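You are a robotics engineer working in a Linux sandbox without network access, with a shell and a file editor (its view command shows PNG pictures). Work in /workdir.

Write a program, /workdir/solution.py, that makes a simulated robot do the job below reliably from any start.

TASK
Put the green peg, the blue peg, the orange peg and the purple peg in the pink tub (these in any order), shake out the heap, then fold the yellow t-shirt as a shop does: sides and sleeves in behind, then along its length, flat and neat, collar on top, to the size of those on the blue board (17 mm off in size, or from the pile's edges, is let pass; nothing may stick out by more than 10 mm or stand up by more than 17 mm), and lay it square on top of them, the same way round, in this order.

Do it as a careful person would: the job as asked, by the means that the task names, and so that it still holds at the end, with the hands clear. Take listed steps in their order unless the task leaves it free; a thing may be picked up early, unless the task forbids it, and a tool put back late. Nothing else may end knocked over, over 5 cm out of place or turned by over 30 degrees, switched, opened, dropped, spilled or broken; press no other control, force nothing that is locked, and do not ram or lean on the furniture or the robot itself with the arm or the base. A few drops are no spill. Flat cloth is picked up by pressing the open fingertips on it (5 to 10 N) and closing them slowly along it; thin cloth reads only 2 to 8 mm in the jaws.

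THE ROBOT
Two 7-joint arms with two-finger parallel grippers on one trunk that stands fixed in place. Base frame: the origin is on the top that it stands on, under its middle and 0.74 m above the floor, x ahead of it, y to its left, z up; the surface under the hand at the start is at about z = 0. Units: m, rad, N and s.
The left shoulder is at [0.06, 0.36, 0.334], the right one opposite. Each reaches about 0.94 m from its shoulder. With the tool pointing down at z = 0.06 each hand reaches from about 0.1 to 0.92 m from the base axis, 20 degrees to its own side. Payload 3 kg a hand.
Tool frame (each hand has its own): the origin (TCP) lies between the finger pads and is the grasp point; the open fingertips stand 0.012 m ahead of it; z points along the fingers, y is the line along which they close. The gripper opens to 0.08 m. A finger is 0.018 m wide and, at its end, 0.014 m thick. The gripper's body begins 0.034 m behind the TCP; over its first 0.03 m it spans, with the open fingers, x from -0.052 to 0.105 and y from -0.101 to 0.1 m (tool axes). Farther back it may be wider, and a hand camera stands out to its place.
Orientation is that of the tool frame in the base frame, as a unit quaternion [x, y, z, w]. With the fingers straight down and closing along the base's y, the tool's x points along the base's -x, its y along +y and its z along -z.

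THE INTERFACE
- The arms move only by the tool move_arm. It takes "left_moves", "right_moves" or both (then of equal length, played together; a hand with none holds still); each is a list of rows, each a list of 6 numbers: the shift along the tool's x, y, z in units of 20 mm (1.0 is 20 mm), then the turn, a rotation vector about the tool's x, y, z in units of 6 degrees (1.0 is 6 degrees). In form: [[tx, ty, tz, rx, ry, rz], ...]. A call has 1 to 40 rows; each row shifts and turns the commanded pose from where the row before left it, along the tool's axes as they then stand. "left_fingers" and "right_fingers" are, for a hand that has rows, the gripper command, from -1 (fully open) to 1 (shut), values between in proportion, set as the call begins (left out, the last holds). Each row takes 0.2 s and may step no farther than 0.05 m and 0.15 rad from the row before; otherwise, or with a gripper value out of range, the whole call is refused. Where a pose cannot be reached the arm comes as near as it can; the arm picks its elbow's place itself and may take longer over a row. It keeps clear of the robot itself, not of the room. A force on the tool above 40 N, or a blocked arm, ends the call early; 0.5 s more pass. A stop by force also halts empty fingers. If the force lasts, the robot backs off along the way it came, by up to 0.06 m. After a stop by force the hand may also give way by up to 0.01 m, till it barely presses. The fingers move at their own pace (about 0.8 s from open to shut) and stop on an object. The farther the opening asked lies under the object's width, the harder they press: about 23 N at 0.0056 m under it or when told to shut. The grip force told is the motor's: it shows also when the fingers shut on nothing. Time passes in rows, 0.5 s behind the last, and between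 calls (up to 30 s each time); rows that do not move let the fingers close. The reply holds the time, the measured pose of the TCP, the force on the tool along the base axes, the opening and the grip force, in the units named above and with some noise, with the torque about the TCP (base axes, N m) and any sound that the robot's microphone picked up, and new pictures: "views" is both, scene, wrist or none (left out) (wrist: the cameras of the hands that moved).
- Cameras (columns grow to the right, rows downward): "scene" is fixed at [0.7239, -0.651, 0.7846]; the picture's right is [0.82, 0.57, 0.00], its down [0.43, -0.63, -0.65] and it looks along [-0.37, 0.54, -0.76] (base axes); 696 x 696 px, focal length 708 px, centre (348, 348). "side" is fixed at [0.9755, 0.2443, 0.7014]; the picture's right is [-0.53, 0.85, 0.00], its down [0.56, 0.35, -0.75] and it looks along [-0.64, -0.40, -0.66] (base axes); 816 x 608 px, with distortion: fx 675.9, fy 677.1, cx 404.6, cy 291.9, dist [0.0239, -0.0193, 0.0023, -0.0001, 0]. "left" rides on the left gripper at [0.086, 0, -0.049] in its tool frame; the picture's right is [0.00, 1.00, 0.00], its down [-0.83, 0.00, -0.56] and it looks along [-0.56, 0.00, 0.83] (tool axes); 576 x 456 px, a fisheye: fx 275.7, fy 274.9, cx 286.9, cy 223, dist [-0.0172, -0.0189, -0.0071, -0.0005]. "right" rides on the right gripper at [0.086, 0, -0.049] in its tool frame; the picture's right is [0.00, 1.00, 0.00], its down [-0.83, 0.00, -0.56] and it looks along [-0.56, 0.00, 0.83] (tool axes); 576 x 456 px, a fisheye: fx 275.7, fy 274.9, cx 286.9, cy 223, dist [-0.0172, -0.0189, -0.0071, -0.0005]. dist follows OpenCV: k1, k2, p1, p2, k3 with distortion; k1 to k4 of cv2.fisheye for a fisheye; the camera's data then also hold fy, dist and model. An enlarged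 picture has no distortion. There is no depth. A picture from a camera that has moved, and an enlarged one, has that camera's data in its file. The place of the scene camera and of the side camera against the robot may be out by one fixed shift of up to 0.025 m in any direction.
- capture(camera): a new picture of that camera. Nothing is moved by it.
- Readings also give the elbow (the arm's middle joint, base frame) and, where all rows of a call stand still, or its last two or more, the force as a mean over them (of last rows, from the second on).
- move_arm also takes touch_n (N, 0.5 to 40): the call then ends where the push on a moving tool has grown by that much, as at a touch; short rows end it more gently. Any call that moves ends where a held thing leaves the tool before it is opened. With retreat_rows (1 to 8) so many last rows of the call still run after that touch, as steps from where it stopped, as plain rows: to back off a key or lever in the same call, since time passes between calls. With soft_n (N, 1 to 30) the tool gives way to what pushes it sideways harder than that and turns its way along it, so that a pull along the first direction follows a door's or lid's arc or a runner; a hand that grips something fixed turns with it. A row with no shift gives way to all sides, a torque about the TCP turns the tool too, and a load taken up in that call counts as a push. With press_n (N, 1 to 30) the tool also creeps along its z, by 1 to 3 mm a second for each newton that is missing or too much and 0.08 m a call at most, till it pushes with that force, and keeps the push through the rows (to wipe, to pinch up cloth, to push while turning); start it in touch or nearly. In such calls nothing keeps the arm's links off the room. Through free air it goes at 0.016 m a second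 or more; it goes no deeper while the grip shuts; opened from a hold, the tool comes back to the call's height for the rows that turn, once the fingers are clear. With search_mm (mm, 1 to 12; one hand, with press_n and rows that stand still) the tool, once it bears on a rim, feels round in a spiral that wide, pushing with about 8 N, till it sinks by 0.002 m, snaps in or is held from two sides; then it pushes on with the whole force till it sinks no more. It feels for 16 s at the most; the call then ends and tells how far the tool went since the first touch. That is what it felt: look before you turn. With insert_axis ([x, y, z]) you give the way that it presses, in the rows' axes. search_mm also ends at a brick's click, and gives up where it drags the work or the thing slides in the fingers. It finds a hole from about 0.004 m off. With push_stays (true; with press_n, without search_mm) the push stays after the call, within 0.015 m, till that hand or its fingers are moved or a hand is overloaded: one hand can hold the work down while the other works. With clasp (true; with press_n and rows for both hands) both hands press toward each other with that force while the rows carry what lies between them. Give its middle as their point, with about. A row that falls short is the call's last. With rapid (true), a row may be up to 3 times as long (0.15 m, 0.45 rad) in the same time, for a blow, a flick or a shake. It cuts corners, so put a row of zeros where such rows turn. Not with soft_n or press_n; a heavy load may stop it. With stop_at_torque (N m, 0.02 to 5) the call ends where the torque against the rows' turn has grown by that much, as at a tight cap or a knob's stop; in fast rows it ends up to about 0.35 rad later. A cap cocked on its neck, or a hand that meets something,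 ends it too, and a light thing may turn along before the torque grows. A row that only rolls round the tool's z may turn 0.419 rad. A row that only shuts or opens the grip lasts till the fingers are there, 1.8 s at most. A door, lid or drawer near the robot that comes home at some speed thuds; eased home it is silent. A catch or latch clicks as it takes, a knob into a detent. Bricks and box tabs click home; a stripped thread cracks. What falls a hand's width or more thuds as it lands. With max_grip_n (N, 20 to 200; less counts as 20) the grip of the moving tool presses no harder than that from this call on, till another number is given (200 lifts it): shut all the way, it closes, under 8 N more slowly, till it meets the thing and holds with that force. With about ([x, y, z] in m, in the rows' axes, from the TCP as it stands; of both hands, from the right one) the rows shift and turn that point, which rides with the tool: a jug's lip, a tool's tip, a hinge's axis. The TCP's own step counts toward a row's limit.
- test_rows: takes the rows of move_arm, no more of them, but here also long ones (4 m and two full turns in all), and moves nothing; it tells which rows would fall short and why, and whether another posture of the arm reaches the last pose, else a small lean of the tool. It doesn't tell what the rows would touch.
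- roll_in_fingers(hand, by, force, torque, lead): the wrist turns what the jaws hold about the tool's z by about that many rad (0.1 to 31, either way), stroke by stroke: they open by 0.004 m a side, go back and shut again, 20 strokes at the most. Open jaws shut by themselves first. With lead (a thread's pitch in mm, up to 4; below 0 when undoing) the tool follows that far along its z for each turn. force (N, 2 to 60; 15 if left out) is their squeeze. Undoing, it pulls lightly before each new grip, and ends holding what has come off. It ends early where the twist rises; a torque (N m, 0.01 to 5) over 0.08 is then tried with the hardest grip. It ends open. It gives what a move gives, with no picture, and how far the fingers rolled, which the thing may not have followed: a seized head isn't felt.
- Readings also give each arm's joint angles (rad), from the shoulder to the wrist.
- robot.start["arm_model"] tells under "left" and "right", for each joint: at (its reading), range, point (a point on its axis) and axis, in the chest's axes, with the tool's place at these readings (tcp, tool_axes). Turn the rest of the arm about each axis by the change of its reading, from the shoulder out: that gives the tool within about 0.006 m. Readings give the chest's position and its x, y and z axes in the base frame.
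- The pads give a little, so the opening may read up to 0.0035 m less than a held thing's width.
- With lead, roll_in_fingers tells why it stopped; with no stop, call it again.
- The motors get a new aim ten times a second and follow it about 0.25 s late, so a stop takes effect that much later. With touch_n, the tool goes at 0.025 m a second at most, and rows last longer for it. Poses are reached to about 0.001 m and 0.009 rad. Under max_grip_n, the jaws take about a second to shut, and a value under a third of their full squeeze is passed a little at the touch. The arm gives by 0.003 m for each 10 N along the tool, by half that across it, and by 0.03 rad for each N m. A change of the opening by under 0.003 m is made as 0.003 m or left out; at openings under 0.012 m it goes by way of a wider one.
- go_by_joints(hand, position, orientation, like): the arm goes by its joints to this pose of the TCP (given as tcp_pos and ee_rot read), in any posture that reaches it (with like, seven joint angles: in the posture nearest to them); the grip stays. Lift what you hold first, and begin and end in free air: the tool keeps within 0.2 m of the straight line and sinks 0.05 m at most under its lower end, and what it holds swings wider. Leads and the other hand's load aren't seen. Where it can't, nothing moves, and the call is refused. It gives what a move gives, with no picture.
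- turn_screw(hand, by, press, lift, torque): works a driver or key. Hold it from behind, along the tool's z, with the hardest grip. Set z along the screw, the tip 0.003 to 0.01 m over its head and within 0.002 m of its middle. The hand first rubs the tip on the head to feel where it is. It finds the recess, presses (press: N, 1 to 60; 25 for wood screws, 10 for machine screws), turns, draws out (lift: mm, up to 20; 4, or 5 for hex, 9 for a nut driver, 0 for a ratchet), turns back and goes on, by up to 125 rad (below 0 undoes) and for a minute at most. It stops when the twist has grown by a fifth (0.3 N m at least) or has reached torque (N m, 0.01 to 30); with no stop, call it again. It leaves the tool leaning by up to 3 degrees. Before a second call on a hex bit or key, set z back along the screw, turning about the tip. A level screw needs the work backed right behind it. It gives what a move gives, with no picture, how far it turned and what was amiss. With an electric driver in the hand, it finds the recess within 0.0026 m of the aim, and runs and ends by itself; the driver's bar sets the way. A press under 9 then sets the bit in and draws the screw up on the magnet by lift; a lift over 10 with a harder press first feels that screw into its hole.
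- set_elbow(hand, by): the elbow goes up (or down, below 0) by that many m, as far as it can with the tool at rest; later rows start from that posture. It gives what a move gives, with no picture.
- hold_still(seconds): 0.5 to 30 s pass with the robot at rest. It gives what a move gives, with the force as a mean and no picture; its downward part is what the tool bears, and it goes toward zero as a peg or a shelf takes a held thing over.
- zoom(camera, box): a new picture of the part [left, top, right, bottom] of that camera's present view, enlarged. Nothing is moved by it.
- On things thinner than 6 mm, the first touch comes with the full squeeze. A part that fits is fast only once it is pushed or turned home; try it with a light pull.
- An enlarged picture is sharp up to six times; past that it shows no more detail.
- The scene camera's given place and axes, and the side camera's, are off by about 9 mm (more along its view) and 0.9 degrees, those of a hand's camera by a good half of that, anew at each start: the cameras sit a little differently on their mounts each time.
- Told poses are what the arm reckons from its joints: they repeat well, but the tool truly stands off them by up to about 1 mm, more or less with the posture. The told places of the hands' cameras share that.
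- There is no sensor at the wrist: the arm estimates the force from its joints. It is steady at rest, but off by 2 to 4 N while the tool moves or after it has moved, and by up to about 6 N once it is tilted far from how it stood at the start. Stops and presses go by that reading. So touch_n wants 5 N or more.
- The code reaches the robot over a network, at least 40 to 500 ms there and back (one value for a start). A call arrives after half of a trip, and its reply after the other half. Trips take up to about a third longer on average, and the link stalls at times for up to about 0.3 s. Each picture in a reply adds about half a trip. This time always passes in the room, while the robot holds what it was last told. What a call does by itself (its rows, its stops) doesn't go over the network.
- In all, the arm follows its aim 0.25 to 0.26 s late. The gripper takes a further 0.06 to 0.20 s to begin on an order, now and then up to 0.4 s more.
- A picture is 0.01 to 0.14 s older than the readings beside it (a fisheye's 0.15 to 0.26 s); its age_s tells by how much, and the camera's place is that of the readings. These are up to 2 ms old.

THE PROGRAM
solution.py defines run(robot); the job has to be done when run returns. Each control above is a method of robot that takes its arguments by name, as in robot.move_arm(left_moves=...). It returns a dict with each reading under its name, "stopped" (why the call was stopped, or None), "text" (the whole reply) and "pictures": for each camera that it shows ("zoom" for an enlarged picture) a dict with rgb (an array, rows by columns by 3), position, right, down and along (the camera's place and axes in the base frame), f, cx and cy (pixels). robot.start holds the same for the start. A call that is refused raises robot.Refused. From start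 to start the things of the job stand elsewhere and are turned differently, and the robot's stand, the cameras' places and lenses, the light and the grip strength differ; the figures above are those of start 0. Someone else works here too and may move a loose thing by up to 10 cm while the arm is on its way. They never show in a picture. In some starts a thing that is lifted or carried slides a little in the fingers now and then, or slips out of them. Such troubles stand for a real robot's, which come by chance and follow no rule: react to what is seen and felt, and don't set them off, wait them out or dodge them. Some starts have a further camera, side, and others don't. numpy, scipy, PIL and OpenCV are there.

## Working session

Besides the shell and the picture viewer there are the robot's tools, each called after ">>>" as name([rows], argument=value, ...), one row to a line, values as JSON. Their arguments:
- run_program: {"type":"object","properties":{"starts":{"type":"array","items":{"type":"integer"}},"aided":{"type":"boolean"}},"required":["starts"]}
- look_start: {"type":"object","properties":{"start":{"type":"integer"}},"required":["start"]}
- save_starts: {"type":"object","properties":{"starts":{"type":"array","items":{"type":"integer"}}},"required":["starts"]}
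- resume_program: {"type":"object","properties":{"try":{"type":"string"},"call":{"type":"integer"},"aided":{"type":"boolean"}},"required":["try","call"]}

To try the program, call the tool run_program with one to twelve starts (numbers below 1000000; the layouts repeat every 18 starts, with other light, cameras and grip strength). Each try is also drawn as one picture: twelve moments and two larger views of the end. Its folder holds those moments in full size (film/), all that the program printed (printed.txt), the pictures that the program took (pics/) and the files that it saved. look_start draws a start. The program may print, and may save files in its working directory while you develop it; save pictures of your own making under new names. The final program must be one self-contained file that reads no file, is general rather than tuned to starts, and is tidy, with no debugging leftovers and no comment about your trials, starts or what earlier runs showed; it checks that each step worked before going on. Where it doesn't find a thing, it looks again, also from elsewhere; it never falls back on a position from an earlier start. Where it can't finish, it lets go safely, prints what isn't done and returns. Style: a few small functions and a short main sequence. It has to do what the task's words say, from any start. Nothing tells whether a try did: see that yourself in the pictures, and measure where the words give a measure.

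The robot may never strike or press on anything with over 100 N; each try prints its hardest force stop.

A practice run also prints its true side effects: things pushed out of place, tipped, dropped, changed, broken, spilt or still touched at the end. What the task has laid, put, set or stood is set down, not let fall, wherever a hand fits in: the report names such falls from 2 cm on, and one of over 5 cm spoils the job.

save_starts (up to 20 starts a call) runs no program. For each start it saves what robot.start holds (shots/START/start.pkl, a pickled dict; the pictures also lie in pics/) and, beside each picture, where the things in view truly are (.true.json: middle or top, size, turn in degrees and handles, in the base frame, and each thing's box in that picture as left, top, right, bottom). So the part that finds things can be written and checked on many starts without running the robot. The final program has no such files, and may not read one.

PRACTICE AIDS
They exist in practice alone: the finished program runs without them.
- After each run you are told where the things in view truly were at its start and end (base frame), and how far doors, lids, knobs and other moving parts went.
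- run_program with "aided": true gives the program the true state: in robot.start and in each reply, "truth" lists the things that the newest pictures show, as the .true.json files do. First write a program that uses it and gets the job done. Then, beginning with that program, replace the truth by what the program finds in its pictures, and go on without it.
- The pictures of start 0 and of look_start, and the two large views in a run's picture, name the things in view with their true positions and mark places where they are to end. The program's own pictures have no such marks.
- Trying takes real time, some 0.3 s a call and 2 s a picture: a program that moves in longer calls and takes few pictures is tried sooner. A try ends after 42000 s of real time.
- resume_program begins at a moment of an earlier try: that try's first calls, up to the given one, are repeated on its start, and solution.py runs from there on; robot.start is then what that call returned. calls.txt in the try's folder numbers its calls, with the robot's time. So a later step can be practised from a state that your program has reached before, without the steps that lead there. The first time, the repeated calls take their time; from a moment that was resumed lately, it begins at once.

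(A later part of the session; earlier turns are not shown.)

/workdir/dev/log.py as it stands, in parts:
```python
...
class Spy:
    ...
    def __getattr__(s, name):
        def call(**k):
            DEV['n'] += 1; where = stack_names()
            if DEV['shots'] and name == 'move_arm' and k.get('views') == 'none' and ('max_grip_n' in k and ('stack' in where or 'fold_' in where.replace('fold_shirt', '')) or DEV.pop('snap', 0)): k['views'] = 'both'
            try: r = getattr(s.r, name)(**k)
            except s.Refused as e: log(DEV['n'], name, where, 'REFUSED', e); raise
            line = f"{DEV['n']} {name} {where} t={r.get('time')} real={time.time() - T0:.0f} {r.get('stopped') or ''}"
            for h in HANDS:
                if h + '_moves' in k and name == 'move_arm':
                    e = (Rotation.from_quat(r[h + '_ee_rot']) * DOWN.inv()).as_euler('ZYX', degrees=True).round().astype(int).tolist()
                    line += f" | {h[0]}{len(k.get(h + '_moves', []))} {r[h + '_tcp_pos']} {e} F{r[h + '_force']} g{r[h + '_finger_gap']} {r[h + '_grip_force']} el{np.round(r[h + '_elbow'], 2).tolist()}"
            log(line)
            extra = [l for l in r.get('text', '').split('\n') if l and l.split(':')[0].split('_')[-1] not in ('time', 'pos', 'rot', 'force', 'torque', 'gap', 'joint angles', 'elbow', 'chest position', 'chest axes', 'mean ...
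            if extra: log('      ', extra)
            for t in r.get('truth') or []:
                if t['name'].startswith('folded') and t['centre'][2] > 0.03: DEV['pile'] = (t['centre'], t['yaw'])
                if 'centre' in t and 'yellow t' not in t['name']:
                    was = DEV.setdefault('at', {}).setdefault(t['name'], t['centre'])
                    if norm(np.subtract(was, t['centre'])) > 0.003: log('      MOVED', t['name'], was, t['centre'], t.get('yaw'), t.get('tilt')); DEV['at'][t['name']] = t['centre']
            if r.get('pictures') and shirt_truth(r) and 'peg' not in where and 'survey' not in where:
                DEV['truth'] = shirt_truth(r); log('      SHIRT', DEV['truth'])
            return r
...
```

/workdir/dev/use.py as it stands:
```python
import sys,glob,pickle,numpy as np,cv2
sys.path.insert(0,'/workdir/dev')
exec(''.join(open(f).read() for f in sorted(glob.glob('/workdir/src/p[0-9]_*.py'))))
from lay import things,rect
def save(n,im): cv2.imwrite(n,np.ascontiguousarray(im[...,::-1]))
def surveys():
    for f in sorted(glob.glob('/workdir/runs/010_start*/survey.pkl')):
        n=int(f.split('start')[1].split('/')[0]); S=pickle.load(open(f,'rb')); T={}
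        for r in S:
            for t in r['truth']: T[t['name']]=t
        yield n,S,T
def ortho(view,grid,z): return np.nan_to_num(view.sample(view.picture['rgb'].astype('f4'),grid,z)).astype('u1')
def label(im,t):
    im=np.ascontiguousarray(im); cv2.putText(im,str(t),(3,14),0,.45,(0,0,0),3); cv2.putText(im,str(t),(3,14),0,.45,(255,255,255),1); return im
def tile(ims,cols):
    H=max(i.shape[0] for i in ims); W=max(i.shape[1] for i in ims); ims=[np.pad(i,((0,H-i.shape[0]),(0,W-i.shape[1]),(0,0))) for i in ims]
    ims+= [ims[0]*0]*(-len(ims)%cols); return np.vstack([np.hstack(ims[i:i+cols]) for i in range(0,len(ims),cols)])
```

```bash
cd /workdir && f=runs/018_start182/log.txt; l=$(grep -n "NEXT fold_first" $f | head -1 | cut -d: -f1); tail -n +$l $f | grep -v "it has an f" | sed 's/ el\[[^]]*\]//g; s/move_arm //; s/, 0\./,./g; s/\[0\./[./g; s/, -0\./,-./g' | awk '!(/SHIRT/ && $0==prev){print} /SHIRT/{prev=$0}' | cut -c1-520 | head -120
```

```text
   NEXT fold_first_side yaw 39.7 len 0.449 middle [ 0.411 -0.091] front True Site(hem=array([.59 ,.054]), yaw=40, middle=array([ 0.42147022,-.08741327]))
74 ready/go/travel/play t=219.2 real=1784  | l30 [.5127,.1046,.0987] [-140, 0, 0] F[-1.8, 2.5, -2.0] g0.0403 0.0 | r30 [.21,-.1425,.0994] [-140, -9, 0] F[.4,-.5,-.8] g0.0403 0.2
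75 test_rows plan_logged/approach/ready/shortfall t=None real=1785 
       ['right hand would fall short: row 4 (row 4: joint 4 at its end (1 is at the shoulder); short by 0.009 m and 0.0 rad; another posture of the arm reaches the last pose)']
76 ready/go/travel/play t=225.4 real=1801  | l27 [.5116,.1045,.0997] [40, 0, 0] F[-2.4,.9, -1.4] g0.0403 0.1 | r27 [.2107,-.1422,.0999] [-140, -10, 0] F[-0.7,.0,-.6] g0.0403 0.0
77 test_rows plan_logged/approach/ready/shortfall t=None real=1804 
       ['right hand would fall short: row 4 (row 4: joint 4 at its end (1 is at the shoulder); short by 0.009 m and 0.0 rad; another posture of the arm reaches the last pose)']
78 ready/go/travel/play t=232.1 real=1820  | l29 [.5115,.1041,.1] [-140, 0, 0] F[-0.8,.9, -3.0] g0.0403 0.0 | r29 [.2095,-.1433,.1003] [40, 10, 3] F[.7,.0,-.7] g0.0403 0.0
79 set_elbow plan_logged/approach/ready/raise_elbows t=234.4 real=1826 
       ['right hand out of reach, approached as far as the arm can: row 1']
80 test_rows plan_logged/approach/ready/shortfall t=None real=1827 
       ["right hand would fall short: row 14 (row 14: the arm would meet the robot's body; short by 0.022 m and 0.017 rad; another posture of the arm reaches the last pose)"]
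81 ready/go/travel/play t=240.6 real=1843  | l27 [.5116,.104,.0999] [40, 1, 0] F[-1.7, 1.7, -1.2] g0.0403 0.1 | r27 [.2087,-.143,.1001] [41, 10, 3] F[1.0,.5,-.8] g0.0403 0.0
82 test_rows plan_logged/approach/ready/shortfall t=None real=1845 
       ["right hand would fall short: row 14 (row 14: the arm would meet the robot's body; short by 0.022 m and 0.017 rad; another posture of the arm reaches the last pose)"]
83 ready/go/travel/play t=247.3 real=1865  | l29 [.5115,.1044,.1001] [-140, 0, 0] F[-0.8, 1.0,-.8] g0.0403 0.0 | r29 [.2091,-.1429,.0997] [-140, -10, 0] F[.8,.4, -1.2] g0.0403 0.0
84 set_elbow plan_logged/approach/ready/raise_elbows t=249.0 real=1870 
       ['right hand out of reach, approached as far as the arm can: row 1']
85 test_rows plan_logged/approach/ready/shortfall t=None real=1871 
       ['right hand would fall short: row 4 (row 4: joint 4 at its end (1 is at the shoulder); short by 0.009 m and 0.0 rad; another posture of the arm reaches the last pose)']
   PLAN #4 lack 0.000 cost 0 cpu 0.2
       left [[.512,.104,.1, -140, 0, 0], [.512,.104,.012, -140, 0, 0], [.521,.092,.06, -140, 0, 0], [.586,.015,.16, -140, 0, 0], [.522,.092,.06, -140, 0, -1], [.5,.118,.026, -140, -1, 24], [.471,.152,.026, -141, -1, 23], [.471,.152,.12, -140, -1, -1]]
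       right [[.21,-.143,.1, 220, -10, 0], [.21,-.143,.012, 220, -7, 0], [.219,-.155,.06, 220, -8, 0], [.284,-.232,.16, 220, -15, 0], [.22,-.155,.06, 220, -9, 0], [.198,-.129,.026, 220, -6, 25], [.169,-.095,.026, 220, -5, 25], [.169,-.095,.12, 220, -4, 0]]
86 fold_first_side/pinch/follow/play t=252.2 real=1891  | l5 [.5127,.1034,.0153] [-140, 0, 0] F[-0.3,.9, 1.5] g0.0403 0.0 | r5 [.2097,-.143,.0178] [-140, -7, 0] F[.3,.0,-.4] g0.0403 0.0
       ['right hand out of reach, approached as far as the arm can: row 5 (row 5: joint 3, 7 at its end (1 is at the shoulder); short by 0.004 m and 0.0 rad)']
87 fold_first_side/pinch/shut/play t=258.3 real=1997  | l3 [.5127,.1032,.0152] [-140, 0, 0] F[-1.6, 1.0, 5.3] g0.0036 25.2 | r3 [.2096,-.1431,.0178] [-140, -7, 0] F[.3,.4,-.4] g0.0 6.7
      SHIRT {'centre': [.402,-.096,.005], 'corners': [[.488,.151,.008], [.184,-.079,.005], [.388,-.319,.013], [.673,-.064,.002]], 'top_z': 0.026, 'own_corners': [[.673,-.064,.002], [.488,.151,.008], [.21,.005,.009], [.454,-.267,.01]], 'lies_open': 0.92, 'neck': [.248,-.23,.002]}
88 fold_shirt/let_go/follow/play t=260.9 real=2040  | l3 [.513,.1031,.0156] [-140, 0, 0] F[-0.8, 2.0,.6] g0.0343 0.1
89 fold_shirt/let_go/follow/play t=262.1 real=2061  | l3 [.5116,.1035,.1463] [-140, 0, 0] F[-0.4, 2.0,-.7] g0.0346 0.1
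90 fold_shirt/let_go/follow/play t=263.3 real=2078  | r3 [.2093,-.143,.0556] [-140, -7, 0] F[.2,.3, -1.6] g0.0 7.0
       ['right hand out of reach, approached as far as the arm can: row 1 (row 1: joint 4 at its end (1 is at the shoulder); short by 0.006 m and 0.0 rad)']
91 fold_shirt/let_go/follow/play t=266.0 real=2087  | r3 [.2103,-.1423,.1505] [-140, -7, 0] F[.8, 1.6, -1.6] g0.0 6.4
92 look/go/travel/play t=272.5 real=2113  | l29 [.3025,.6616,.3202] [0, 0, 0] F[-0.5, 1.3,-.2] g0.0346 0.0 | r29 [.4951,-.0324,.4212] [37, 22, 0] F[.5,.4, -1.8] g0.0 7.3
      SHIRT {'centre': [.402,-.096,.005], 'corners': [[.476,.165,.004], [.188,.015,.008], [.388,-.319,.013], [.672,-.065,.002]], 'top_z': 0.026, 'own_corners': [[.672,-.065,.002], [.476,.165,.004], [.209,.005,.009], [.454,-.267,.01]], 'lies_open': 0.94, 'neck': [.248,-.23,.002]}
93 zoom fold_shirt/see_shirt/look_saved/look t=None real=2116 
   NEXT fold_first_side yaw 40.9 len 0.452 middle [ 0.41  -0.089] front True Site(hem=array([.59 ,.054]), yaw=40, middle=array([ 0.42147022,-.08741327]))
94 ready/go/travel/play t=285.0 real=2156  | l32 [.5098,.1097,.0982] [-139, 0, 0] F[-0.9, 2.6, -1.7] g0.0396 0.2 | r32 [.2096,-.1439,.1001] [-139, -10, 0] F[.0,-.3,-.9] g0.0401 0.0
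95 test_rows plan_logged/approach/ready/shortfall t=None real=2157 
       ['right hand would fall short: row 4, 11 (row 4: joint 4 at its end (1 is at the shoulder); short by 0.011 m and 0.0 rad; another posture of the arm reaches the last pose)']
96 ready/go/travel/play t=291.2 real=2178  | l27 [.5089,.1101,.1002] [41, 0, 0] F[-1.1, 3.2, -1.4] g0.0396 0.0 | r27 [.2095,-.1476,.1008] [-139, -10, 0] F[-0.5,-.2, -1.1] g0.0401 0.1
97 test_rows plan_logged/approach/ready/shortfall t=None real=2181 
       ['right hand would fall short: row 4 (row 4: joint 4 at its end (1 is at the shoulder); short by 0.01 m and 0.0 rad; another posture of the arm reaches the last pose)']
98 ready/go/travel/play t=298.3 real=2206  | l31 [.5094,.1098,.1002] [-139, 0, 0] F[-2.0, 1.5,-.4] g0.0396 0.2 | r31 [.2093,-.1452,.0991] [41, 11, 3] F[-0.4, 1.5,-.6] g0.0401 0.1
99 set_elbow plan_logged/approach/ready/raise_elbows t=300.8 real=2213 
       ['right hand out of reach, approached as far as the arm can: row 1']
100 test_rows plan_logged/approach/ready/shortfall t=None real=2214 
       ["right hand would fall short: row 14 (row 14: the arm would meet the robot's body; short by 0.022 m and 0.017 rad; another posture of the arm reaches the last pose)"]
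101 ready/go/travel/play t=307.0 real=2233  | l27 [.5092,.11,.0998] [41, 0, 0] F[-2.2, 2.9, -1.9] g0.0396 0.0 | r27 [.2084,-.1447,.1003] [42, 10, 3] F[.2,-.1,-.6] g0.0401 0.1
102 test_rows plan_logged/approach/ready/shortfall t=None real=2234 
       ["right hand would fall short: row 14 (row 14: the arm would meet the robot's body; short by 0.022 m and 0.017 rad; another posture of the arm reaches the last pose)"]
103 ready/go/travel/play t=314.1 real=2260  | l31 [.5093,.1105,.0997] [41, 0, 0] F[-0.1, 1.5,.1] g0.0396 0.1 | r31 [.2106,-.1468,.0997] [-139, -10, 0] F[.6,.8,.1] g0.0401 0.0
104 set_elbow plan_logged/approach/ready/raise_elbows t=315.9 real=2266 
       ['right hand out of reach, approached as far as the arm can: row 1']
105 test_rows plan_logged/approach/ready/shortfall t=None real=2267 
       ['right hand would fall short: row 4 (row 4: joint 4 at its end (1 is at the shoulder); short by 0.011 m and 0.0 rad; another posture of the arm reaches the last pose)']
   PLAN #4 lack 0.000 cost 0 cpu 0.2
       left [[.509,.11,.1, 41, 0, 0], [.509,.11,.012, 41, 0, 0], [.519,.098,.06, 41, 0, 0], [.585,.022,.16, 41, 0, 0], [.52,.098,.06, 40, 0, 1], [.498,.123,.026, 40, 0, -24], [.468,.157,.026, 39, 0, -24], [.468,.157,.12, 40, 0, 1]]
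       right [[.209,-.146,.1, 221, -10, 0], [.209,-.146,.012, 221, -7, 0], [.219,-.157,.06, 221, -9, 1], [.285,-.234,.16, 221, -15, 3], [.22,-.158,.06, 221, -9, 0], [.198,-.132,.026, 221, -7, 25], [.168,-.098,.026, 221, -6, 24], [.168,-.098,.12, 221, -5, -1]]
106 fold_first_side/pinch/follow/play t=319.2 real=2294  | l5 [.5097,.1091,.015] [41, 0, 0] F[-0.5, 1.6, 5.3] g0.0396 0.1 | r5 [.2093,-.1451,.016] [-139, -7, 0] F[1.1,.2,.1] g0.0401 0.2
107 fold_first_side/pinch/shut/play t=321.9 real=2359  | l3 [.5101,.1087,.0151] [41, 0, 0] F[-0.8,.2, 6.2] g0.0038 26.0 | r3 [.2095,-.145,.0158] [-140, -8, 1] F[1.1,.0, 1.6] g0.0031 23.9
      SHIRT {'centre': [.399,-.095,.005], 'corners': [[.491,.15,.008], [.19,.01,.009], [.393,-.317,.009], [.669,-.065,.002]], 'top_z': 0.025, 'own_corners': [[.669,-.065,.002], [.491,.15,.008], [.209,.002,.01], [.452,-.267,.009]], 'lies_open': 0.9, 'neck': [.243,-.221,.002]}
108 lay_down/lay_down/follow/play t=323.4 real=2392  | l14 [.5182,.0989,.0579] [41, 0, 0] F[-1.3, 1.5, -3.6] g0.0038 25.7 | r14 [.2177,-.1582,.0534] [-139, -9, 0] F[.6, 1.2, -2.0] g0.0031 24.0
       ['right hand out of reach, approached as far as the arm can: row 2 (row 2: joint 4 at its end (1 is at the shoulder); short by 0.005 m and 0.0 rad)']
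109 lay_down/lay_down/follow/play t=329.1 real=2523  | l12 [.4991,.1226,.0256] [40, 0, -24] F[-0.5, 1.2,-.7] g0.0036 26.1 | r12 [.1974,-.1319,.0255] [-139, -6, 25] F[.1,-.1,-.8] g0.0031 23.9
110 lay_down/lay_down/follow/play t=332.2 real=2570  | l12 [.4677,.1576,.1199] [40, 0, 1] F[.0, 2.1,-.6] g0.0156 0.0 | r12 [.1686,-.0973,.1197] [-139, -5, 0] F[1.3,-.5, -1.4] g0.0161 0.1
111 look/go/travel/play t=338.7 real=2593  | l29 [.3011,.6602,.3196] [0, 0, 0] F[.1, 1.7, 1.1] g0.0156 0.1 | r29 [.4837,-.0328,.4214] [38, 22, 0] F[1.8,.6, -1.9] g0.0161 0.1
      SHIRT {'centre': [.405,-.101,.006], 'corners': [[.493,.139,.019], [.184,-.133,.008], [.385,-.307,.009], [.661,-.053,.004]], 'top_z': 0.024, 'own_corners': [[.661,-.053,.004], [.527,.106,.002], [.323,-.159,.006], [.451,-.265,.009]], 'lies_open': 0.75, 'neck': [.236,-.211,.002]}
112 zoom fold_shirt/see_shirt/look_saved/look t=None real=2596 
   NEXT fold_second_side yaw 41.5 len 0.449 middle [ 0.424 -0.1  ] front True Site(hem=array([.59 ,.054]), yaw=40, middle=array([ 0.42147022,-.08741327]))
113 ready/go/travel/play t=347.1 real=2623  | l23 [.6013,.0072,.1006] [-139, 0, 0] F[-1.5, 1.3,-.7] g0.0396 0.1 | r23 [.305,-.2544,.099] [40, 9, -2] F[.5,.2, -1.7] g0.0401 0.0
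114 set_elbow plan_logged/approach/ready/raise_elbows t=348.8 real=2629 
       ['right hand out of reach, approached as far as the arm can: row 1']
115 test_rows plan_logged/approach/ready/shortfall t=None real=2629 
       ['every row is in reach']
   PLAN #1 lack 0.000 cost 1 cpu 0.0
       left [[.602,.007,.1, -139, 0, 0], [.602,.007,.012, -139, 0, 0], [.592,.019,.06, -139, 0, 0], [.516,.105,.16, -139, 0, 1], [.582,.03,.06, -138, 0, 2], [.604,.004,.026, -138, 1, -22], [.634,-.029,.026, -137, 1, -20], [.634,-.029,.12, -138, 0, 3]]
       right [[.305,-.255,.1, 40, 9, -2], [.305,-.255,.012, 41, 4, 0], [.295,-.244,.06, 41, 8, -4], [.219,-.157,.16, 40, 14, 23], [.285,-.233,.06, 41, 9, -4], [.307,-.258,.026, 41, 6, 22], [.337,-.292,.026, 41, 4, 23], [.337,-.292,.12, 41, 4, 0]]
116 fold_second_side/pinch/follow/play t=351.4 real=2648  | l5 [.6017,.0077,.0152] [-139, 0, 0] F[-2.3,.9, 3.4] g0.0396 0.0 | r5 [.3053,-.2551,.0151] [41, 4, 0] F[-0.3, 1.2, 4.8] g0.0401 0.2
117 fold_second_side/pinch/shut/play t=354.6 real=2715  | l3 [.6019,.0076,.0152] [-139, 0, 0] F[-1.2, 1.3, 2.2] g0.0036 25.0 | r3 [.3054,-.2548,.0149] [41, 4, 0] F[-2.2,.2, 10.7] g0.0038 25.6
      SHIRT {'centre': [.408,-.104,.006], 'corners': [[.508,.13,.009], [.191,-.144,.008], [.372,-.296,.005], [.653,-.037,.007]], 'top_z': 0.025, 'own_corners': [[.653,-.037,.007], [.535,.097,.002], [.327,-.163,.007], [.447,-.266,.01]], 'lies_open': 0.7, 'neck': [.248,-.224,.002]}
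118 lay_down/lay_down/follow/play t=359.2 real=2812  | l14 [.6042,.0055,.0239] [-138, 1, -22] F[-1.4, 1.3, -1.9] g0.0036 25.2 | r14 [.3074,-.2577,.0243] [41, 6, 22] F[.2,.9,-.9] g0.0038 24.5
119 lay_down/lay_down/follow/play t=362.4 real=2856  | l11 [.634,-.0301,.1197] [-138, 0, 2] F[.9, 1.1,-.1] g0.0156 0.2 | r11 [.3365,-.2929,.1203] [41, 3, 0] F[-0.3,.5, -1.0] g0.0158 0.1
120 look/go/travel/play t=367.6 real=2877  | l22 [.3027,.6614,.3216] [0, 0, 0] F[-1.3, 2.4, -2.0] g0.0156 0.1 | r22 [.5011,-.0478,.421] [35, 22, 0] F[.7,-.8, -1.3] g0.0158 0.1
      SHIRT {'centre': [.389,-.083,.008], 'corners': [[.503,.132,.009], [.192,-.142,.007], [.302,-.274,.012], [.62,.001,.013]], 'top_z': 0.031, 'own_corners': [[.57,.054,.002], [.535,.096,.002], [.328,-.164,.007], [.325,-.154,.012]], 'lies_open': 0.5, 'neck': [.248,-.221,.002]}
121 zoom fold_shirt/see_shirt/look_saved/look t=None real=2881 
   NEXT stack yaw 40.9 len 0.450 middle [ 0.403 -0.07 ] front True Site(hem=array([.59 ,.054]), yaw=40, middle=array([ 0.42147022,-.08741327]))
122 look/go/travel/play t=371.0 real=2895  | l11 [.3004,.6596,.3206] [0, 0, 0] F[1.0,.3, -1.4] g0.0156 0.1 | r11 [.327,.2284,.3435] [13, 22, 0] F[.7,.7, -1.1] g0.0158 0.0
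123 zoom fold_shirt/stack/look_saved/look t=None real=2898 
   PILE [.237  0.2103] [.218 0.18 ] 34.7 TRUE ([.23,.206,.039], 126.0)
124 ready/go/travel/play t=377.7 real=2922  | l24 [.3565,-.0158,.1008] [-49, -18, 0] F[-2.4, 1.3, -1.4] g0.0355 0.0 | r24 [.4503,-.124,.1] [131, -18, 0] F[-0.2,.5,-.3] g0.0348 0.0
125 test_rows plan_logged/approach/ready/shortfall t=None real=2924 
       ['every row is in reach']
   PLAN #1 lack 0.000 cost 1 cpu 0.5
       left [[.357,-.015,.1, -49, -18, 0], [.357,-.015,.012, -49, -18, 0], [.357,-.015,.08, -49, -17, 0], [.357,-.015,.3, -49, -16, 0], [.226,.093,.306, -49, -2, -26], [.096,.2,.312, -55, 36, -47], [.1,.203,.272, -56, 39, -48], [.145,.234,.217, -54, 36, -43], [.195,.268,.162, -54, 26, -46], [.24,.299,.112, -55, 21, -47], [.277,.325,.085, -55, 19, -48], [.31,.348,.085, -55, 19, -48], [.31,.348,.172, -55, 18, -47]]
       right [[.451,-.123,.1, 131, -18, 0], [.451,-.123,.012, 131, -18, 0], [.451,-.123,.08, 131, -17, 0], [.451,-.123,.3, 131, -17, -1], [.315,-.021,.306, 125, -28, -8], [.178,.081,.312, 123, -36, -14], [.182,.084,.272, 123, -39, -15], [.227,.116,.217, 123, -36, -16], [.277,.15,.162, 124, -31, -14], [.322,.181,.112, 124, -28, -12], [.359,.207,.085, 124, -27, -12], [.392,.229,.085, 124, -27, -11], [.42,.188,.172, 125, -26, -10]]
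126 stack/pinch/follow/play t=379.6 real=2958  | l5 [.3568,-.0151,.018] [-49, -18, 0] F[-1.9, 1.4, 6.4] g0.0355 0.1 | r5 [.4516,-.1232,.017] [131, -18, 0] F[-1.6,-.9, 3.5] g0.0348 0.0
127 stack/pinch/shut/play t=382.7 real=3049  | l3 [.3576,-.0145,.0177] [-49, -18, 0] F[-1.5, 4.1, 7.6] g0.0026 26.1 | r3 [.4521,-.1229,.017] [131, -18, 0] F[1.1,.8, 4.0] g0.0046 23.9
      SHIRT {'centre': [.39,-.082,.008], 'corners': [[.488,.124,.007], [.201,-.132,.009], [.312,-.266,.012], [.609,-.008,.015]], 'top_z': 0.028, 'own_corners': [[.56,.043,.002], [.523,.086,.002], [.336,-.157,.006], [.332,-.147,.011]], 'lies_open': 0.47, 'neck': [.258,-.212,.002]}
128 fold_shirt/stack/follow/play t=387.5 real=3151  | l19 [.0963,.2009,.3099] [-56, 36, -47] F[-0.2,-.8,-.7] g0.0024 25.0 | r19 [.1773,.0822,.31] [123, -36, -14] F[-0.9, 3.0, -2.6] g0.0046 23.8
129 stack/lay_down/follow/play t=388.5 real=3174  | l1 [.1002,.2024,.2724] [-56, 39, -47] F[.6,-.8, 1.2] g0.0024 24.7 | r1 [.1831,.0847,.2723] [123, -38, -15] F[-1.7, 2.9, -1.9] g0.0046 23.7
      SHIRT {'centre': [.129,.157,.167], 'corners': [[.092,.262,.081], [.008,.23,.098], [.142,.058,.078], [.229,.126,.081]], 'top_z': 0.281, 'own_corners': [[.177,.127,.07], [.082,.261,.077], [.08,.217,.098], [.124,.167,.113]], 'lies_open': 0.12, 'neck': [.143,.13,.054]}
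130 lay_down/lay_down/follow/play t=391.5 real=3253  | l9 [.276,.326,.0838] [-55, 20, -48] F[-0.5,.2,-.9] g0.0024 24.6 | r9 [.3579,.2062,.0857] [124, -27, -12] F[-2.3,.8, -1.0] g0.0046 23.7
      SHIRT {'centre': [.234,.216,.061], 'corners': [[.255,.344,.068], [.083,.261,.068], [.228,.064,.052], [.371,.201,.061]], 'top_z': 0.091, 'own_corners': [[.207,.13,.056], [.121,.245,.011], [.129,.238,.062], [.182,.195,.061]], 'lies_open': 0.34, 'neck': [.165,.114,.051]}
131 lay_down/lay_down/follow/play t=394.5 real=3335  | l10 [.3091,.3477,.1719] [-55, 19, -47] F[-0.9, 1.3,-.2] g0.0204 0.0 | r10 [.4206,.1886,.1724] [125, -26, -11] F[-0.3, 1.2,-.6] g0.0204 0.1
132 look/go/travel/play t=399.8 real=3457  | l23 [.3018,.6608,.3187] [0, 0, 0] F[-1.2, 1.2,-.6] g0.0204 0.2 | r23 [.3266,.2308,.3427] [13, 22, 0] F[.5,.1, -1.2] g0.0204 0.0
      SHIRT {'centre': [.234,.216,.06], 'corners': [[.256,.345,.063], [.083,.261,.068], [.227,.064,.051], [.378,.219,.07]], 'top_z': 0.084, 'own_corners': [[.207,.13,.056], [.121,.244,.011], [.129,.238,.062], [.182,.195,.06]], 'lies_open': 0.35, 'neck': [.165,.114,.051]}
133 zoom fold_shirt/look_saved/look t=None real=3467 
134 sideways/go/travel/play t=405.9 real=3609  | l24 [.3756,.3067,.1697] [-145, -15, 0] F[-0.6, 2.3,-.6] g0.0204 0.1 | r24 [.3787,-.58,.3198] [15, 0, 0] F[.6,.0, -1.9] g0.0204 0.1
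135 ready/go/travel/play t=412.4 real=3785  | l24 [.3,.6605,.3195] [0, 0, 0] F[.9, 1.1,-.4] g0.0799 0.0 | r24 [.3227,.2362,.1328] [35, 0, 0] F[.1,.1,-.3] g0.0797 0.0
136 test_rows plan_logged/approach/ready/shortfall t=None real=3794 
       ['every row is in reach']
   PLAN #1 lack 0.000 cost 0 cpu 0.2
       right [[.323,.236,.132, 35, 0, 0], [.323,.236,.084, 35, 0, 0], [.323,.236,.132, 35, 0, 0], [.291,.282,.132, 35, 0, 0], [.291,.282,.084, 35, 0, 0], [.291,.282,.132, 35, 0, 0]]
137 follow/play t=416.5 real=3922  | r16 [.2915,.2814,.1311] [35, 0, 0] F[.5,.7,-.7] g0.0797 0.0
138 look/go/travel/play t=419.0 real=3992  | l9 [.3,.6601,.3199] [0, 0, 0] F[-1.8, 1.0, -1.3] g0.0799 0.1 | r9 [.3271,.2291,.3429] [13, 22, 1] F[-0.3, 1.1, -1.2] g0.0797 0.1
      SHIRT {'centre': [.234,.216,.059], 'corners': [[.257,.347,.058], [.083,.261,.068], [.227,.064,.051], [.378,.219,.07]], 'top_z': 0.084, 'own_corners': [[.207,.13,.056], [.121,.244,.011], [.129,.238,.062], [.182,.195,.06]], 'lies_open': 0.35, 'neck': [.165,.114,.051]}
139 zoom look_saved/look t=None real=4003 
140 ready/go/travel/play t=422.1 real=4066  | l9 [.3,.6604,.3198] [0, 0, 0] F[.4, 2.5,.2] g0.0799 0.0 | r9 [.2036,.1532,.1317] [35, 2, 0] F[.7,.7,-.4] g0.0797 0.0
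141 test_rows plan_logged/approach/ready/shortfall t=None real=4070 
       ['every row is in reach']
```

```bash
cd /workdir && cat dev/t_looks.py dev/looks.py; ls runs/018_start182 runs/018_start183 | grep look | tr '\n' ' '; ls runs/018_start182/pics | tail -42 | grep png | tr '\n' ' '; cd dev; python3 t_looks.py 40 0.27 4 018_start182:2,018_start182:4,018_start182:5,018_start182:6,018_start182:7,018_start182:8,018_start182:9,018_start182:10 2>&1 | tail -3
```

```text
from looks import *
# t_looks.py run yaw half first [last]: ortho tiles of the looks, 1 px = 1.25 mm
ims=[]
for spec in sys.argv[4:]:
    run,sel=spec.split(':'); L=looks(run)
    for i in map(int,sel.split(',')):
        if i>=len(L): continue
        v,m,t=L[i]; c=np.array(t['centre'][:2]) if t and norm(np.array(t['centre'][:2])-m)<0.15 else m
        g=grid_about(c,float(sys.argv[2]),float(sys.argv[1]),float(sys.argv[2])/190); z=t['centre'][2] if t and c is not m else 0.05
        im=np.ascontiguousarray(ortho(v,g,z)[::-1,::-1]); s=0.05*190/float(sys.argv[2])
        for k in range(-8,9):
            p=int(round(190+k*s)); cv2.line(im,(p,375),(p,380),(255,255,255),1); cv2.line(im,(0,p),(5,p),(255,255,255),1)
        ims.append(label(im,f"{run[-3:]}:{i} top {t.get('top_z')}"))
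save('v/a.jpg',tile(ims,int(sys.argv[3])))
from use import *
def load_look(f):
    pic,hand,q,err,tc,middle,truth=pickle.load(open(f,'rb')); e=Eyes(); e.error=err; e.table_colour=tc
    return View(e,hand,pic,Rotation.from_quat(q)),middle,truth
def looks(run): return [load_look(f) for f in sorted(glob.glob(f'/workdir/runs/{run}/look*.pkl'))]
look042.pkl look050.pkl look063.pkl look073.pkl look093.pkl look112.pkl look121.pkl look123.pkl look133.pkl look139.pkl look144.pkl look042.pkl look050.pkl look063.pkl look073.pkl look082.pkl look090.pkl look092.pkl look115.pkl look117.pkl 159_right.png 159_scene.png 161_left.png 161_right.png 161_scene.png 162_left.png 162_right.png 162_scene.png 164_left.png 164_right.png 165_zoom.png 166_left.png 166_right.png 171_left.png 171_right.png 172_zoom.png 176_left.png 176_right.png 177_zoom.png 178_left.png 178_right.png     run,sel=spec.split(':'); L=looks(run)
    ^^^^^^^
ValueError: too many values to unpack (expected 2)
```

```bash
cd /workdir/dev; python3 t_looks.py 40 0.27 4 018_start182:2,4,5,6 018_start183:3,4,5,7 && cp v/a.jpg v/b.jpg && python3 t_looks.py 35 0.19 3 018_start182:7,8,10 && python3 - <<'E'
import cv2,numpy as np
a=cv2.imread('/workdir/dev/v/b.jpg'); b=cv2.imread('/workdir/dev/v/a.jpg'); b=np.pad(b,((0,0),(0,a.shape[1]-b.shape[1]),(0,0)))
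cv2.imwrite('/workdir/dev/v/a.jpg',np.vstack([a,b]))
E
f=../runs/018_start183/log.txt; l=$(grep -n "NEXT stack" $f | head -1 | cut -d: -f1); tail -n +$l $f | grep -v "it has an f" | sed 's/ el\[[^]]*\]//g; s/move_arm //; s/, 0\./,./g; s/\[0\./[./g; s/, -0\./,-./g; s/ real=[0-9]*//; s/ F\[[^]]*\]//g' | grep -v SHIRT | cut -c1-480 | head -60
```

```text
   NEXT stack yaw 40.8 len 0.448 middle [ 0.345 -0.059] front True Site(hem=array([.536,.072]), yaw=45, middle=array([ 0.38043651,-.08356349]))
91 look/go/travel/play t=280.0  | l11 [.3001,.6594,.3203] [0, 0, 0] g0.0159 0.1 | r11 [.2361,.2214,.3425] [47, 22, 0] g0.016 0.0
92 zoom fold_shirt/stack/look_saved/look t=None 
   PILE [.1721 0.1552] [.216 0.178] 27.6 TRUE ([.168,.155,.039], 119.0)
93 ready/go/travel/play t=290.1  | l36 [.3034,-.0066,.1016] [133, 24, 0] g0.0399 0.1 | r36 [.3976,-.1105,.0984] [132, -22, 0] g0.04 0.1
94 test_rows plan_logged/approach/ready/shortfall t=None 
       ['every row is in reach']
   PLAN #2 lack 0.000 cost 9 cpu 1.0
       left [[.303,-.006,.1, -228, 24, 0], [.303,-.006,.012, -228, 24, 0], [.303,-.006,.08, -227, 24, 1], [.303,-.006,.3, -224, 20, 7], [.168,.076,.306, -215, 0, 43], [.033,.158,.312, -234, -44, 50], [.038,.16,.272, -236, -47, 48], [.086,.185,.217, -235, -42, 46], [.14,.213,.162, -228, -35, 39], [.188,.238,.112, -226, -41, 32], [.228,.259,.089, -226, -44, 29], [.264,.278,.089, -228, -49, 29], [.264,.278,.172, -235, -53, 31]]
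       right [[.399,-.111,.1, 132, -22, 0], [.399,-.111,.012, 132, -22, 0], [.399,-.111,.08, 132, -23, 0], [.399,-.111,.3, 131, -28, -5], [.249,-.04,.306, 119, -43, -15], [.099,.032,.312, 119, -52, -3], [.103,.034,.272, 119, -52, -5], [.152,.059,.217, 115, -43, -16], [.205,.087,.162, 114, -39, -18], [.254,.113,.112, 115, -49, -19], [.294,.133,.089, 115, -54, -19], [.329,.152,.089, 117, -57, -16], [.353,.108,.172, 118, -50, -14]]
95 stack/pinch/follow/play t=292.1  | l5 [.3034,-.0057,.0185] [132, 25, 0] g0.0398 0.1 | r5 [.3987,-.1111,.0184] [132, -22, 0] g0.04 0.2
96 stack/pinch/shut/play t=294.7  | l3 [.3035,-.0057,.0186] [132, 25, 0] g0.0048 29.0 | r3 [.3998,-.1112,.0182] [133, -21, 0] g0.0046 23.3
97 fold_shirt/stack/follow/play t=300.8  | l23 [.0863,.1253,.3089] [133, -28, 48] g0.0044 28.1 | r23 [.1374,.0136,.3104] [118, -50, -6] g0.0043 23.0
       ['left hand out of reach, approached as far as the arm can: row 21 (row 21: joint 2, 4 at its end (1 is at the shoulder); short by 0.021 m and 0.105 rad)']
98 fold_shirt/stack/follow/play t=301.8  | l3 [.0797,.1296,.31] [132, -31, 48] g0.0044 27.3 | r3 [.1275,.0178,.3107] [119, -51, -5] g0.0043 23.0
       ['left hand out of reach, approached as far as the arm can: row 1 (row 1: joint 2, 4 at its end (1 is at the shoulder); short by 0.012 m and 0.052 rad)']
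99 fold_shirt/stack/follow/play t=302.8  | l3 [.0727,.1328,.311] [130, -33, 48] g0.0044 27.9 | r3 [.1231,.021,.3108] [119, -51, -5] g0.0043 22.9
       ['left hand out of reach, approached as far as the arm can: row 1 (row 1: joint 2, 4 at its end (1 is at the shoulder); short by 0.01 m and 0.035 rad)']
100 fold_shirt/stack/follow/play t=303.8  | l2 [.0703,.1346,.3117] [130, -34, 48] g0.0044 27.9 | r2 [.1176,.0224,.3115] [119, -51, -5] g0.0043 22.1
       ['left hand out of reach, approached as far as the arm can: row 1 (row 1: joint 2, 4 at its end (1 is at the shoulder); short by 0.024 m and 0.087 rad)']
101 fold_shirt/stack/follow/play t=304.7  | l2 [.0667,.1363,.3116] [129, -35, 48] g0.0044 27.9 | r2 [.1074,.0272,.3112] [119, -52, -4] g0.0043 23.4
       ['left hand out of reach, approached as far as the arm can: row 1 (row 1: joint 2, 4 at its end (1 is at the shoulder); short by 0.018 m and 0.07 rad)']
102 fold_shirt/stack/follow/play t=305.7  | l2 [.0636,.1389,.3121] [129, -37, 48] g0.0044 27.3 | r2 [.1039,.0291,.3122] [119, -52, -4] g0.0043 22.9
       ['left hand out of reach, approached as far as the arm can: row 1 (row 1: joint 2, 4 at its end (1 is at the shoulder); short by 0.016 m and 0.052 rad)']
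103 fold_shirt/stack/follow/play t=306.6  | l2 [.061,.1399,.3128] [128, -37, 48] g0.0044 27.3 | r2 [.101,.0313,.3118] [119, -52, -3] g0.0043 22.6
       ['left hand out of reach, approached as far as the arm can: row 1 (row 1: joint 2, 4 at its end (1 is at the shoulder); short by 0.016 m and 0.052 rad)']
104 fold_shirt/stack/follow/play t=307.6  | l2 [.0594,.141,.3128] [128, -38, 49] g0.0044 28.0 | r2 [.1006,.0309,.3118] [119, -52, -3] g0.0043 22.8
       ['left hand out of reach, approached as far as the arm can: row 1 (row 1: joint 2, 4 at its end (1 is at the shoulder); short by 0.014 m and 0.052 rad)']
105 fold_shirt/stack/follow/play t=308.5  | l1 [.058,.1418,.3136] [128, -39, 48] g0.0044 27.9 | r1 [.0994,.0314,.3115] [119, -53, -3] g0.0043 23.2
       ['left hand out of reach, approached as far as the arm can: row 1 (row 1: joint 2, 4 at its end (1 is at the shoulder); short by 0.029 m and 0.087 rad)']
106 fold_shirt/let_go/follow/play t=310.1  | l13 [.0878,.0622,.3124] [128, -39, 49] g0.0044 28.0 | r13 [.1162,-.0127,.3132] [119, -53, -3] g0.0043 22.8
       ['right hand out of reach, approached as far as the arm can: row 3 (row 3: joint 4 at its end (1 is at the shoulder); short by 0.037 m and 0.0 rad)']
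107 fold_shirt/let_go/follow/play t=311.1  | l11 [.0938,.0471,.3124] [127, -36, 50] g0.0044 27.5 | r11 [.1201,-.0184,.3124] [119, -54, -3] g0.0043 23.0
       ['right hand out of reach, approached as far as the arm can: row 1 (row 1: joint 4 at its end (1 is at the shoulder); short by 0.038 m and 0.0 rad)']
108 fold_shirt/let_go/follow/play t=312.1  | l11 [.0971,.0378,.3135] [127, -36, 50] g0.0044 27.2 | r11 [.1229,-.023,.3127] [119, -56, -4] g0.0043 22.6
       ['right hand out of reach, approached as far as the arm can: row 1 (row 1: joint 4 at its end (1 is at the shoulder); short by 0.034 m and 0.017 rad)']
109 fold_shirt/let_go/follow/play t=313.4 stopped in row 2 (left hand): the force on the tool passed its limit at 53 N (the readings are from after the stop) (hand on the other arm); the commanded pose is now the measured one | l11 [.0973,.0362,.3142] [127, -34, 50] g0.0044 27.7 | r11 [.1256,-.0224,.3152] [121, -55, -4] g0.0043 22.9
       ['right hand out of reach, approached as far as the arm can: row 1 (row 1: joint 4 at its end (1 is at the shoulder); short by 0.032 m and 0.017 rad)', 'stops so far: 1, the hardest at 53 N', 'stopped in row 2 (left hand): the force on the tool passed its limit at 53 N (the readings are from after the stop) (hand on the other arm); the commanded pose is now the measured one']
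110 fold_shirt/let_go/follow/play t=315.4  | l3 [.0973,.0358,.3142] [127, -34, 50] g0.0354 0.1
       ['stops so far: 1, the hardest at 53 N']
111 fold_shirt/let_go/follow/play t=317.5  | r3 [.1255,-.0225,.3155] [120, -56, -4] g0.0354 0.0
       ['stops so far: 1, the hardest at 53 N']
112 look/go/travel/play t=318.9  | l39 [.1146,.0483,.3146] [133, -34, 49] g0.0354 0.1 | r39 [.1249,-.0213,.3157] [120, -55, -4] g0.0354 0.1
       ['right hand out of reach, approached as far as the arm can: row 2 (row 2: joint 4 at its end (1 is at the shoulder); short by 0.009 m and 0.052 rad)', 'stops so far: 1, the hardest at 53 N']
113 look/go/travel/play t=320.1  | l37 [.1317,.0605,.3148] [139, -33, 48] g0.0354 0.1 | r37 [.125,-.0215,.3157] [120, -55, -4] g0.0354 0.0
       ['right hand out of reach, approached as far as the arm can: row 1 (row 1: joint 4 at its end (1 is at the shoulder); short by 0.017 m and 0.105 rad)', 'stops so far: 1, the hardest at 53 N']
114 look/go/travel/play t=328.6  | l37 [.2977,.6605,.3211] [0, 0, 0] g0.0354 0.1 | r37 [.4351,-.0246,.4214] [42, 22, 0] g0.0354 0.1
       ['stops so far: 1, the hardest at 53 N']
115 zoom fold_shirt/see_shirt/look_saved/look t=None 
116 look/go/travel/play t=332.4  | l11 [.3,.6603,.3206] [0, 0, 0] g0.0354 0.0 | r11 [.1609,.0883,.4215] [53, 22, 0] g0.0354 0.1
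       ['stops so far: 1, the hardest at 53 N']
117 zoom fold_shirt/see_shirt/look_saved/look t=None 
   NEXT pull_out yaw 45.0 len 0.198 middle [.116 0.015] front False Site(hem=array([.536,.072]), yaw=45, middle=array([ 0.38043651,-.08356349]))
```

View /workdir/dev/v/a.jpg

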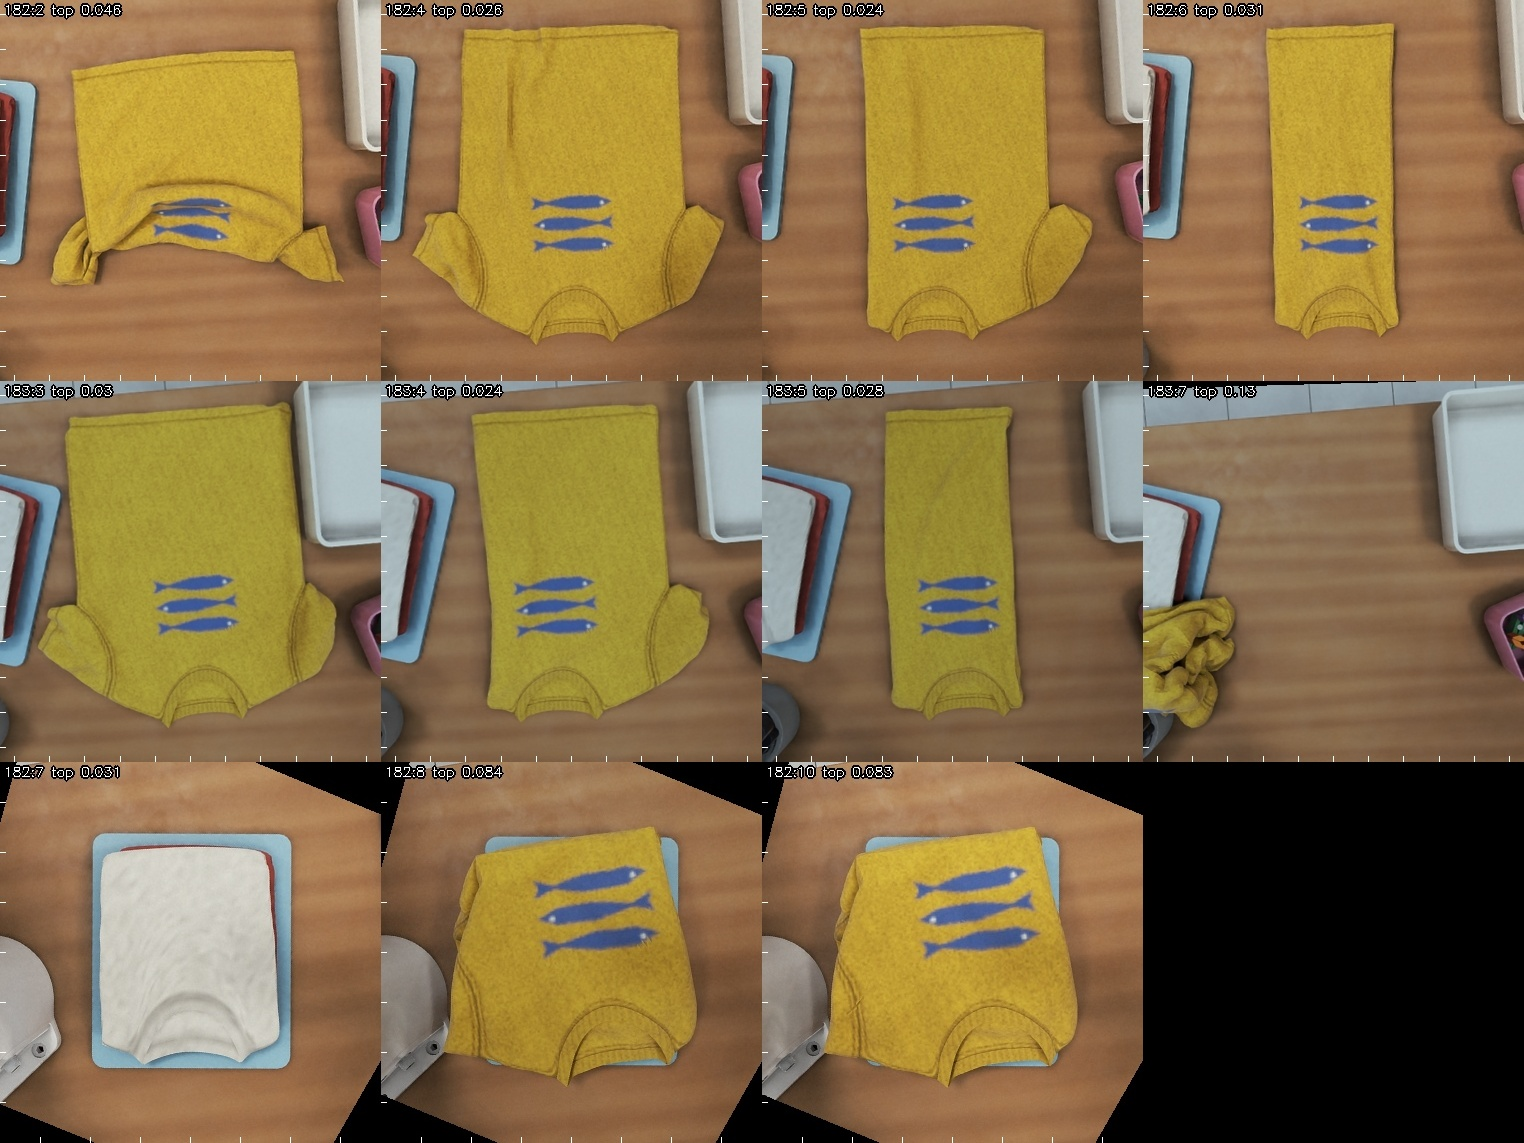

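```bash
cd /workdir/runs/018_start182 && ls pics | grep png | tail -32 | head -14 | tr '\n' ' '; ls film; cat ../../dev/sheet.py | head -20; python3 ../../dev/sheet.py ../../dev/v/a.jpg 3 470 pics/159_scene.png pics/161_scene.png pics/162_scene.png pics/159_left.png pics/161_left.png pics/161_right.png; cat ../../dev/fk7.py; head -c 1500 calls.txt | tail -c 600
```

```text
142_zoom.png 148_left.png 148_right.png 148_scene.png 151_left.png 151_right.png 152_zoom.png 153_left.png 153_right.png 154_zoom.png 159_left.png 159_right.png 159_scene.png 161_left.png 00_0s.png
01_40s.png
02_57s.png
03_83s.png
04_109s.png
05_143s.png
06_171s.png
07_225s.png
08_291s.png
09_355s.png
10_389s.png
11_441s.png
import sys,cv2,numpy as np,glob,os
# usage: sheet.py out cols height files...
out,cols,H=sys.argv[1],int(sys.argv[2]),int(sys.argv[3]); ims=[]
for f in sys.argv[4:]:
    im=cv2.imread(f)
    if im is None: print('missing',f); continue
    im=cv2.resize(im,(int(im.shape[1]*H/im.shape[0]),H),interpolation=cv2.INTER_AREA)
    p=f.split('/'); lab=(p[-3].split('_')[0]+' ' if len(p)>2 and p[-2] in('pics','film') else (p[-2]+' ' if len(p)>1 else ''))+p[-1][:-4]
    cv2.putText(im,lab,(3,14),0,.45,(0,0,0),3); cv2.putText(im,lab,(3,14),0,.45,(255,255,255),1); ims.append(im)
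rows=[np.hstack(ims[i:i+cols]) for i in range(0,len(ims),cols)]
W=max(r.shape[1] for r in rows)
cv2.imwrite(out,np.vstack([np.pad(r,((0,0),(0,W-r.shape[1]),(0,0))) for r in rows]),[1,90])
s=open('/workdir/solution.py').read()+'''
_pl=Bot.play
def pl(s,paths,fingers=None,tag='',**kw):
    r=_pl(s,paths,fingers,tag,**kw); t=[t for t in r['truth'] if t['name']=='yellow t-shirt'][0]
    f=lambda *q:[[*UV(*p),0] for p in q]
    if tag=='put': t['own_corners']=[[*(UV(0.2,-0.39)-dirv(8)*0.15),0],[*(UV(0.2,-0.39)+dirv(8)*0.15),0]]
    if tag=='lay': t['own_corners']=f((0.45,-0.17),(0.45,-0.49),(0.13,-0.55),(0.13,-0.11)); t['neck']=[*UV(0,-0.33),0]
    return r
Bot.play=pl
'''
open('/tmp/sol_fk.py','w').write(s)
f=open('/workdir/dev/fake.py').read().replace('/workdir/solution.py','/tmp/sol_fk.py').replace("M['run'](Robot())","r=Robot(); [t for t in r.start['truth'] if t['name']=='yellow t-shirt'][0]['own_corners']=[[0.358, -0.211, 0.008], [0.564, 0.03, 0.002]]; M['run'](r)")
exec(f)
 move_arm
49 142.9 s move_arm
50 143.3 s zoom
51 150.0 s move_arm
52 150.2 s test_rows
53 151.9 s move_arm
54 155.5 s move_arm
55 159.5 s move_arm
56 160.8 s move_arm
57 162.8 s move_arm
58 163.7 s move_arm
59 166.6 s move_arm
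60 170.8 s move_arm
61 173.5 s move_arm
62 178.4 s move_arm
63 178.8 s zoom
64 184.7 s move_arm
65 184.9 s test_rows
66 186.6 s move_arm
67 190.0 s move_arm
68 193.4 s move_arm
69 195.7 s move_arm
70 201.2 s move_arm
71 204.3 s move_arm
72 208.4 s move_arm
73 208.8 s zoom
74 219.2 s move_arm
75 219.4 s test_rows
76 225.4 s move_arm
77 225.6 s test_rows
78 232.1 s move_ar
```

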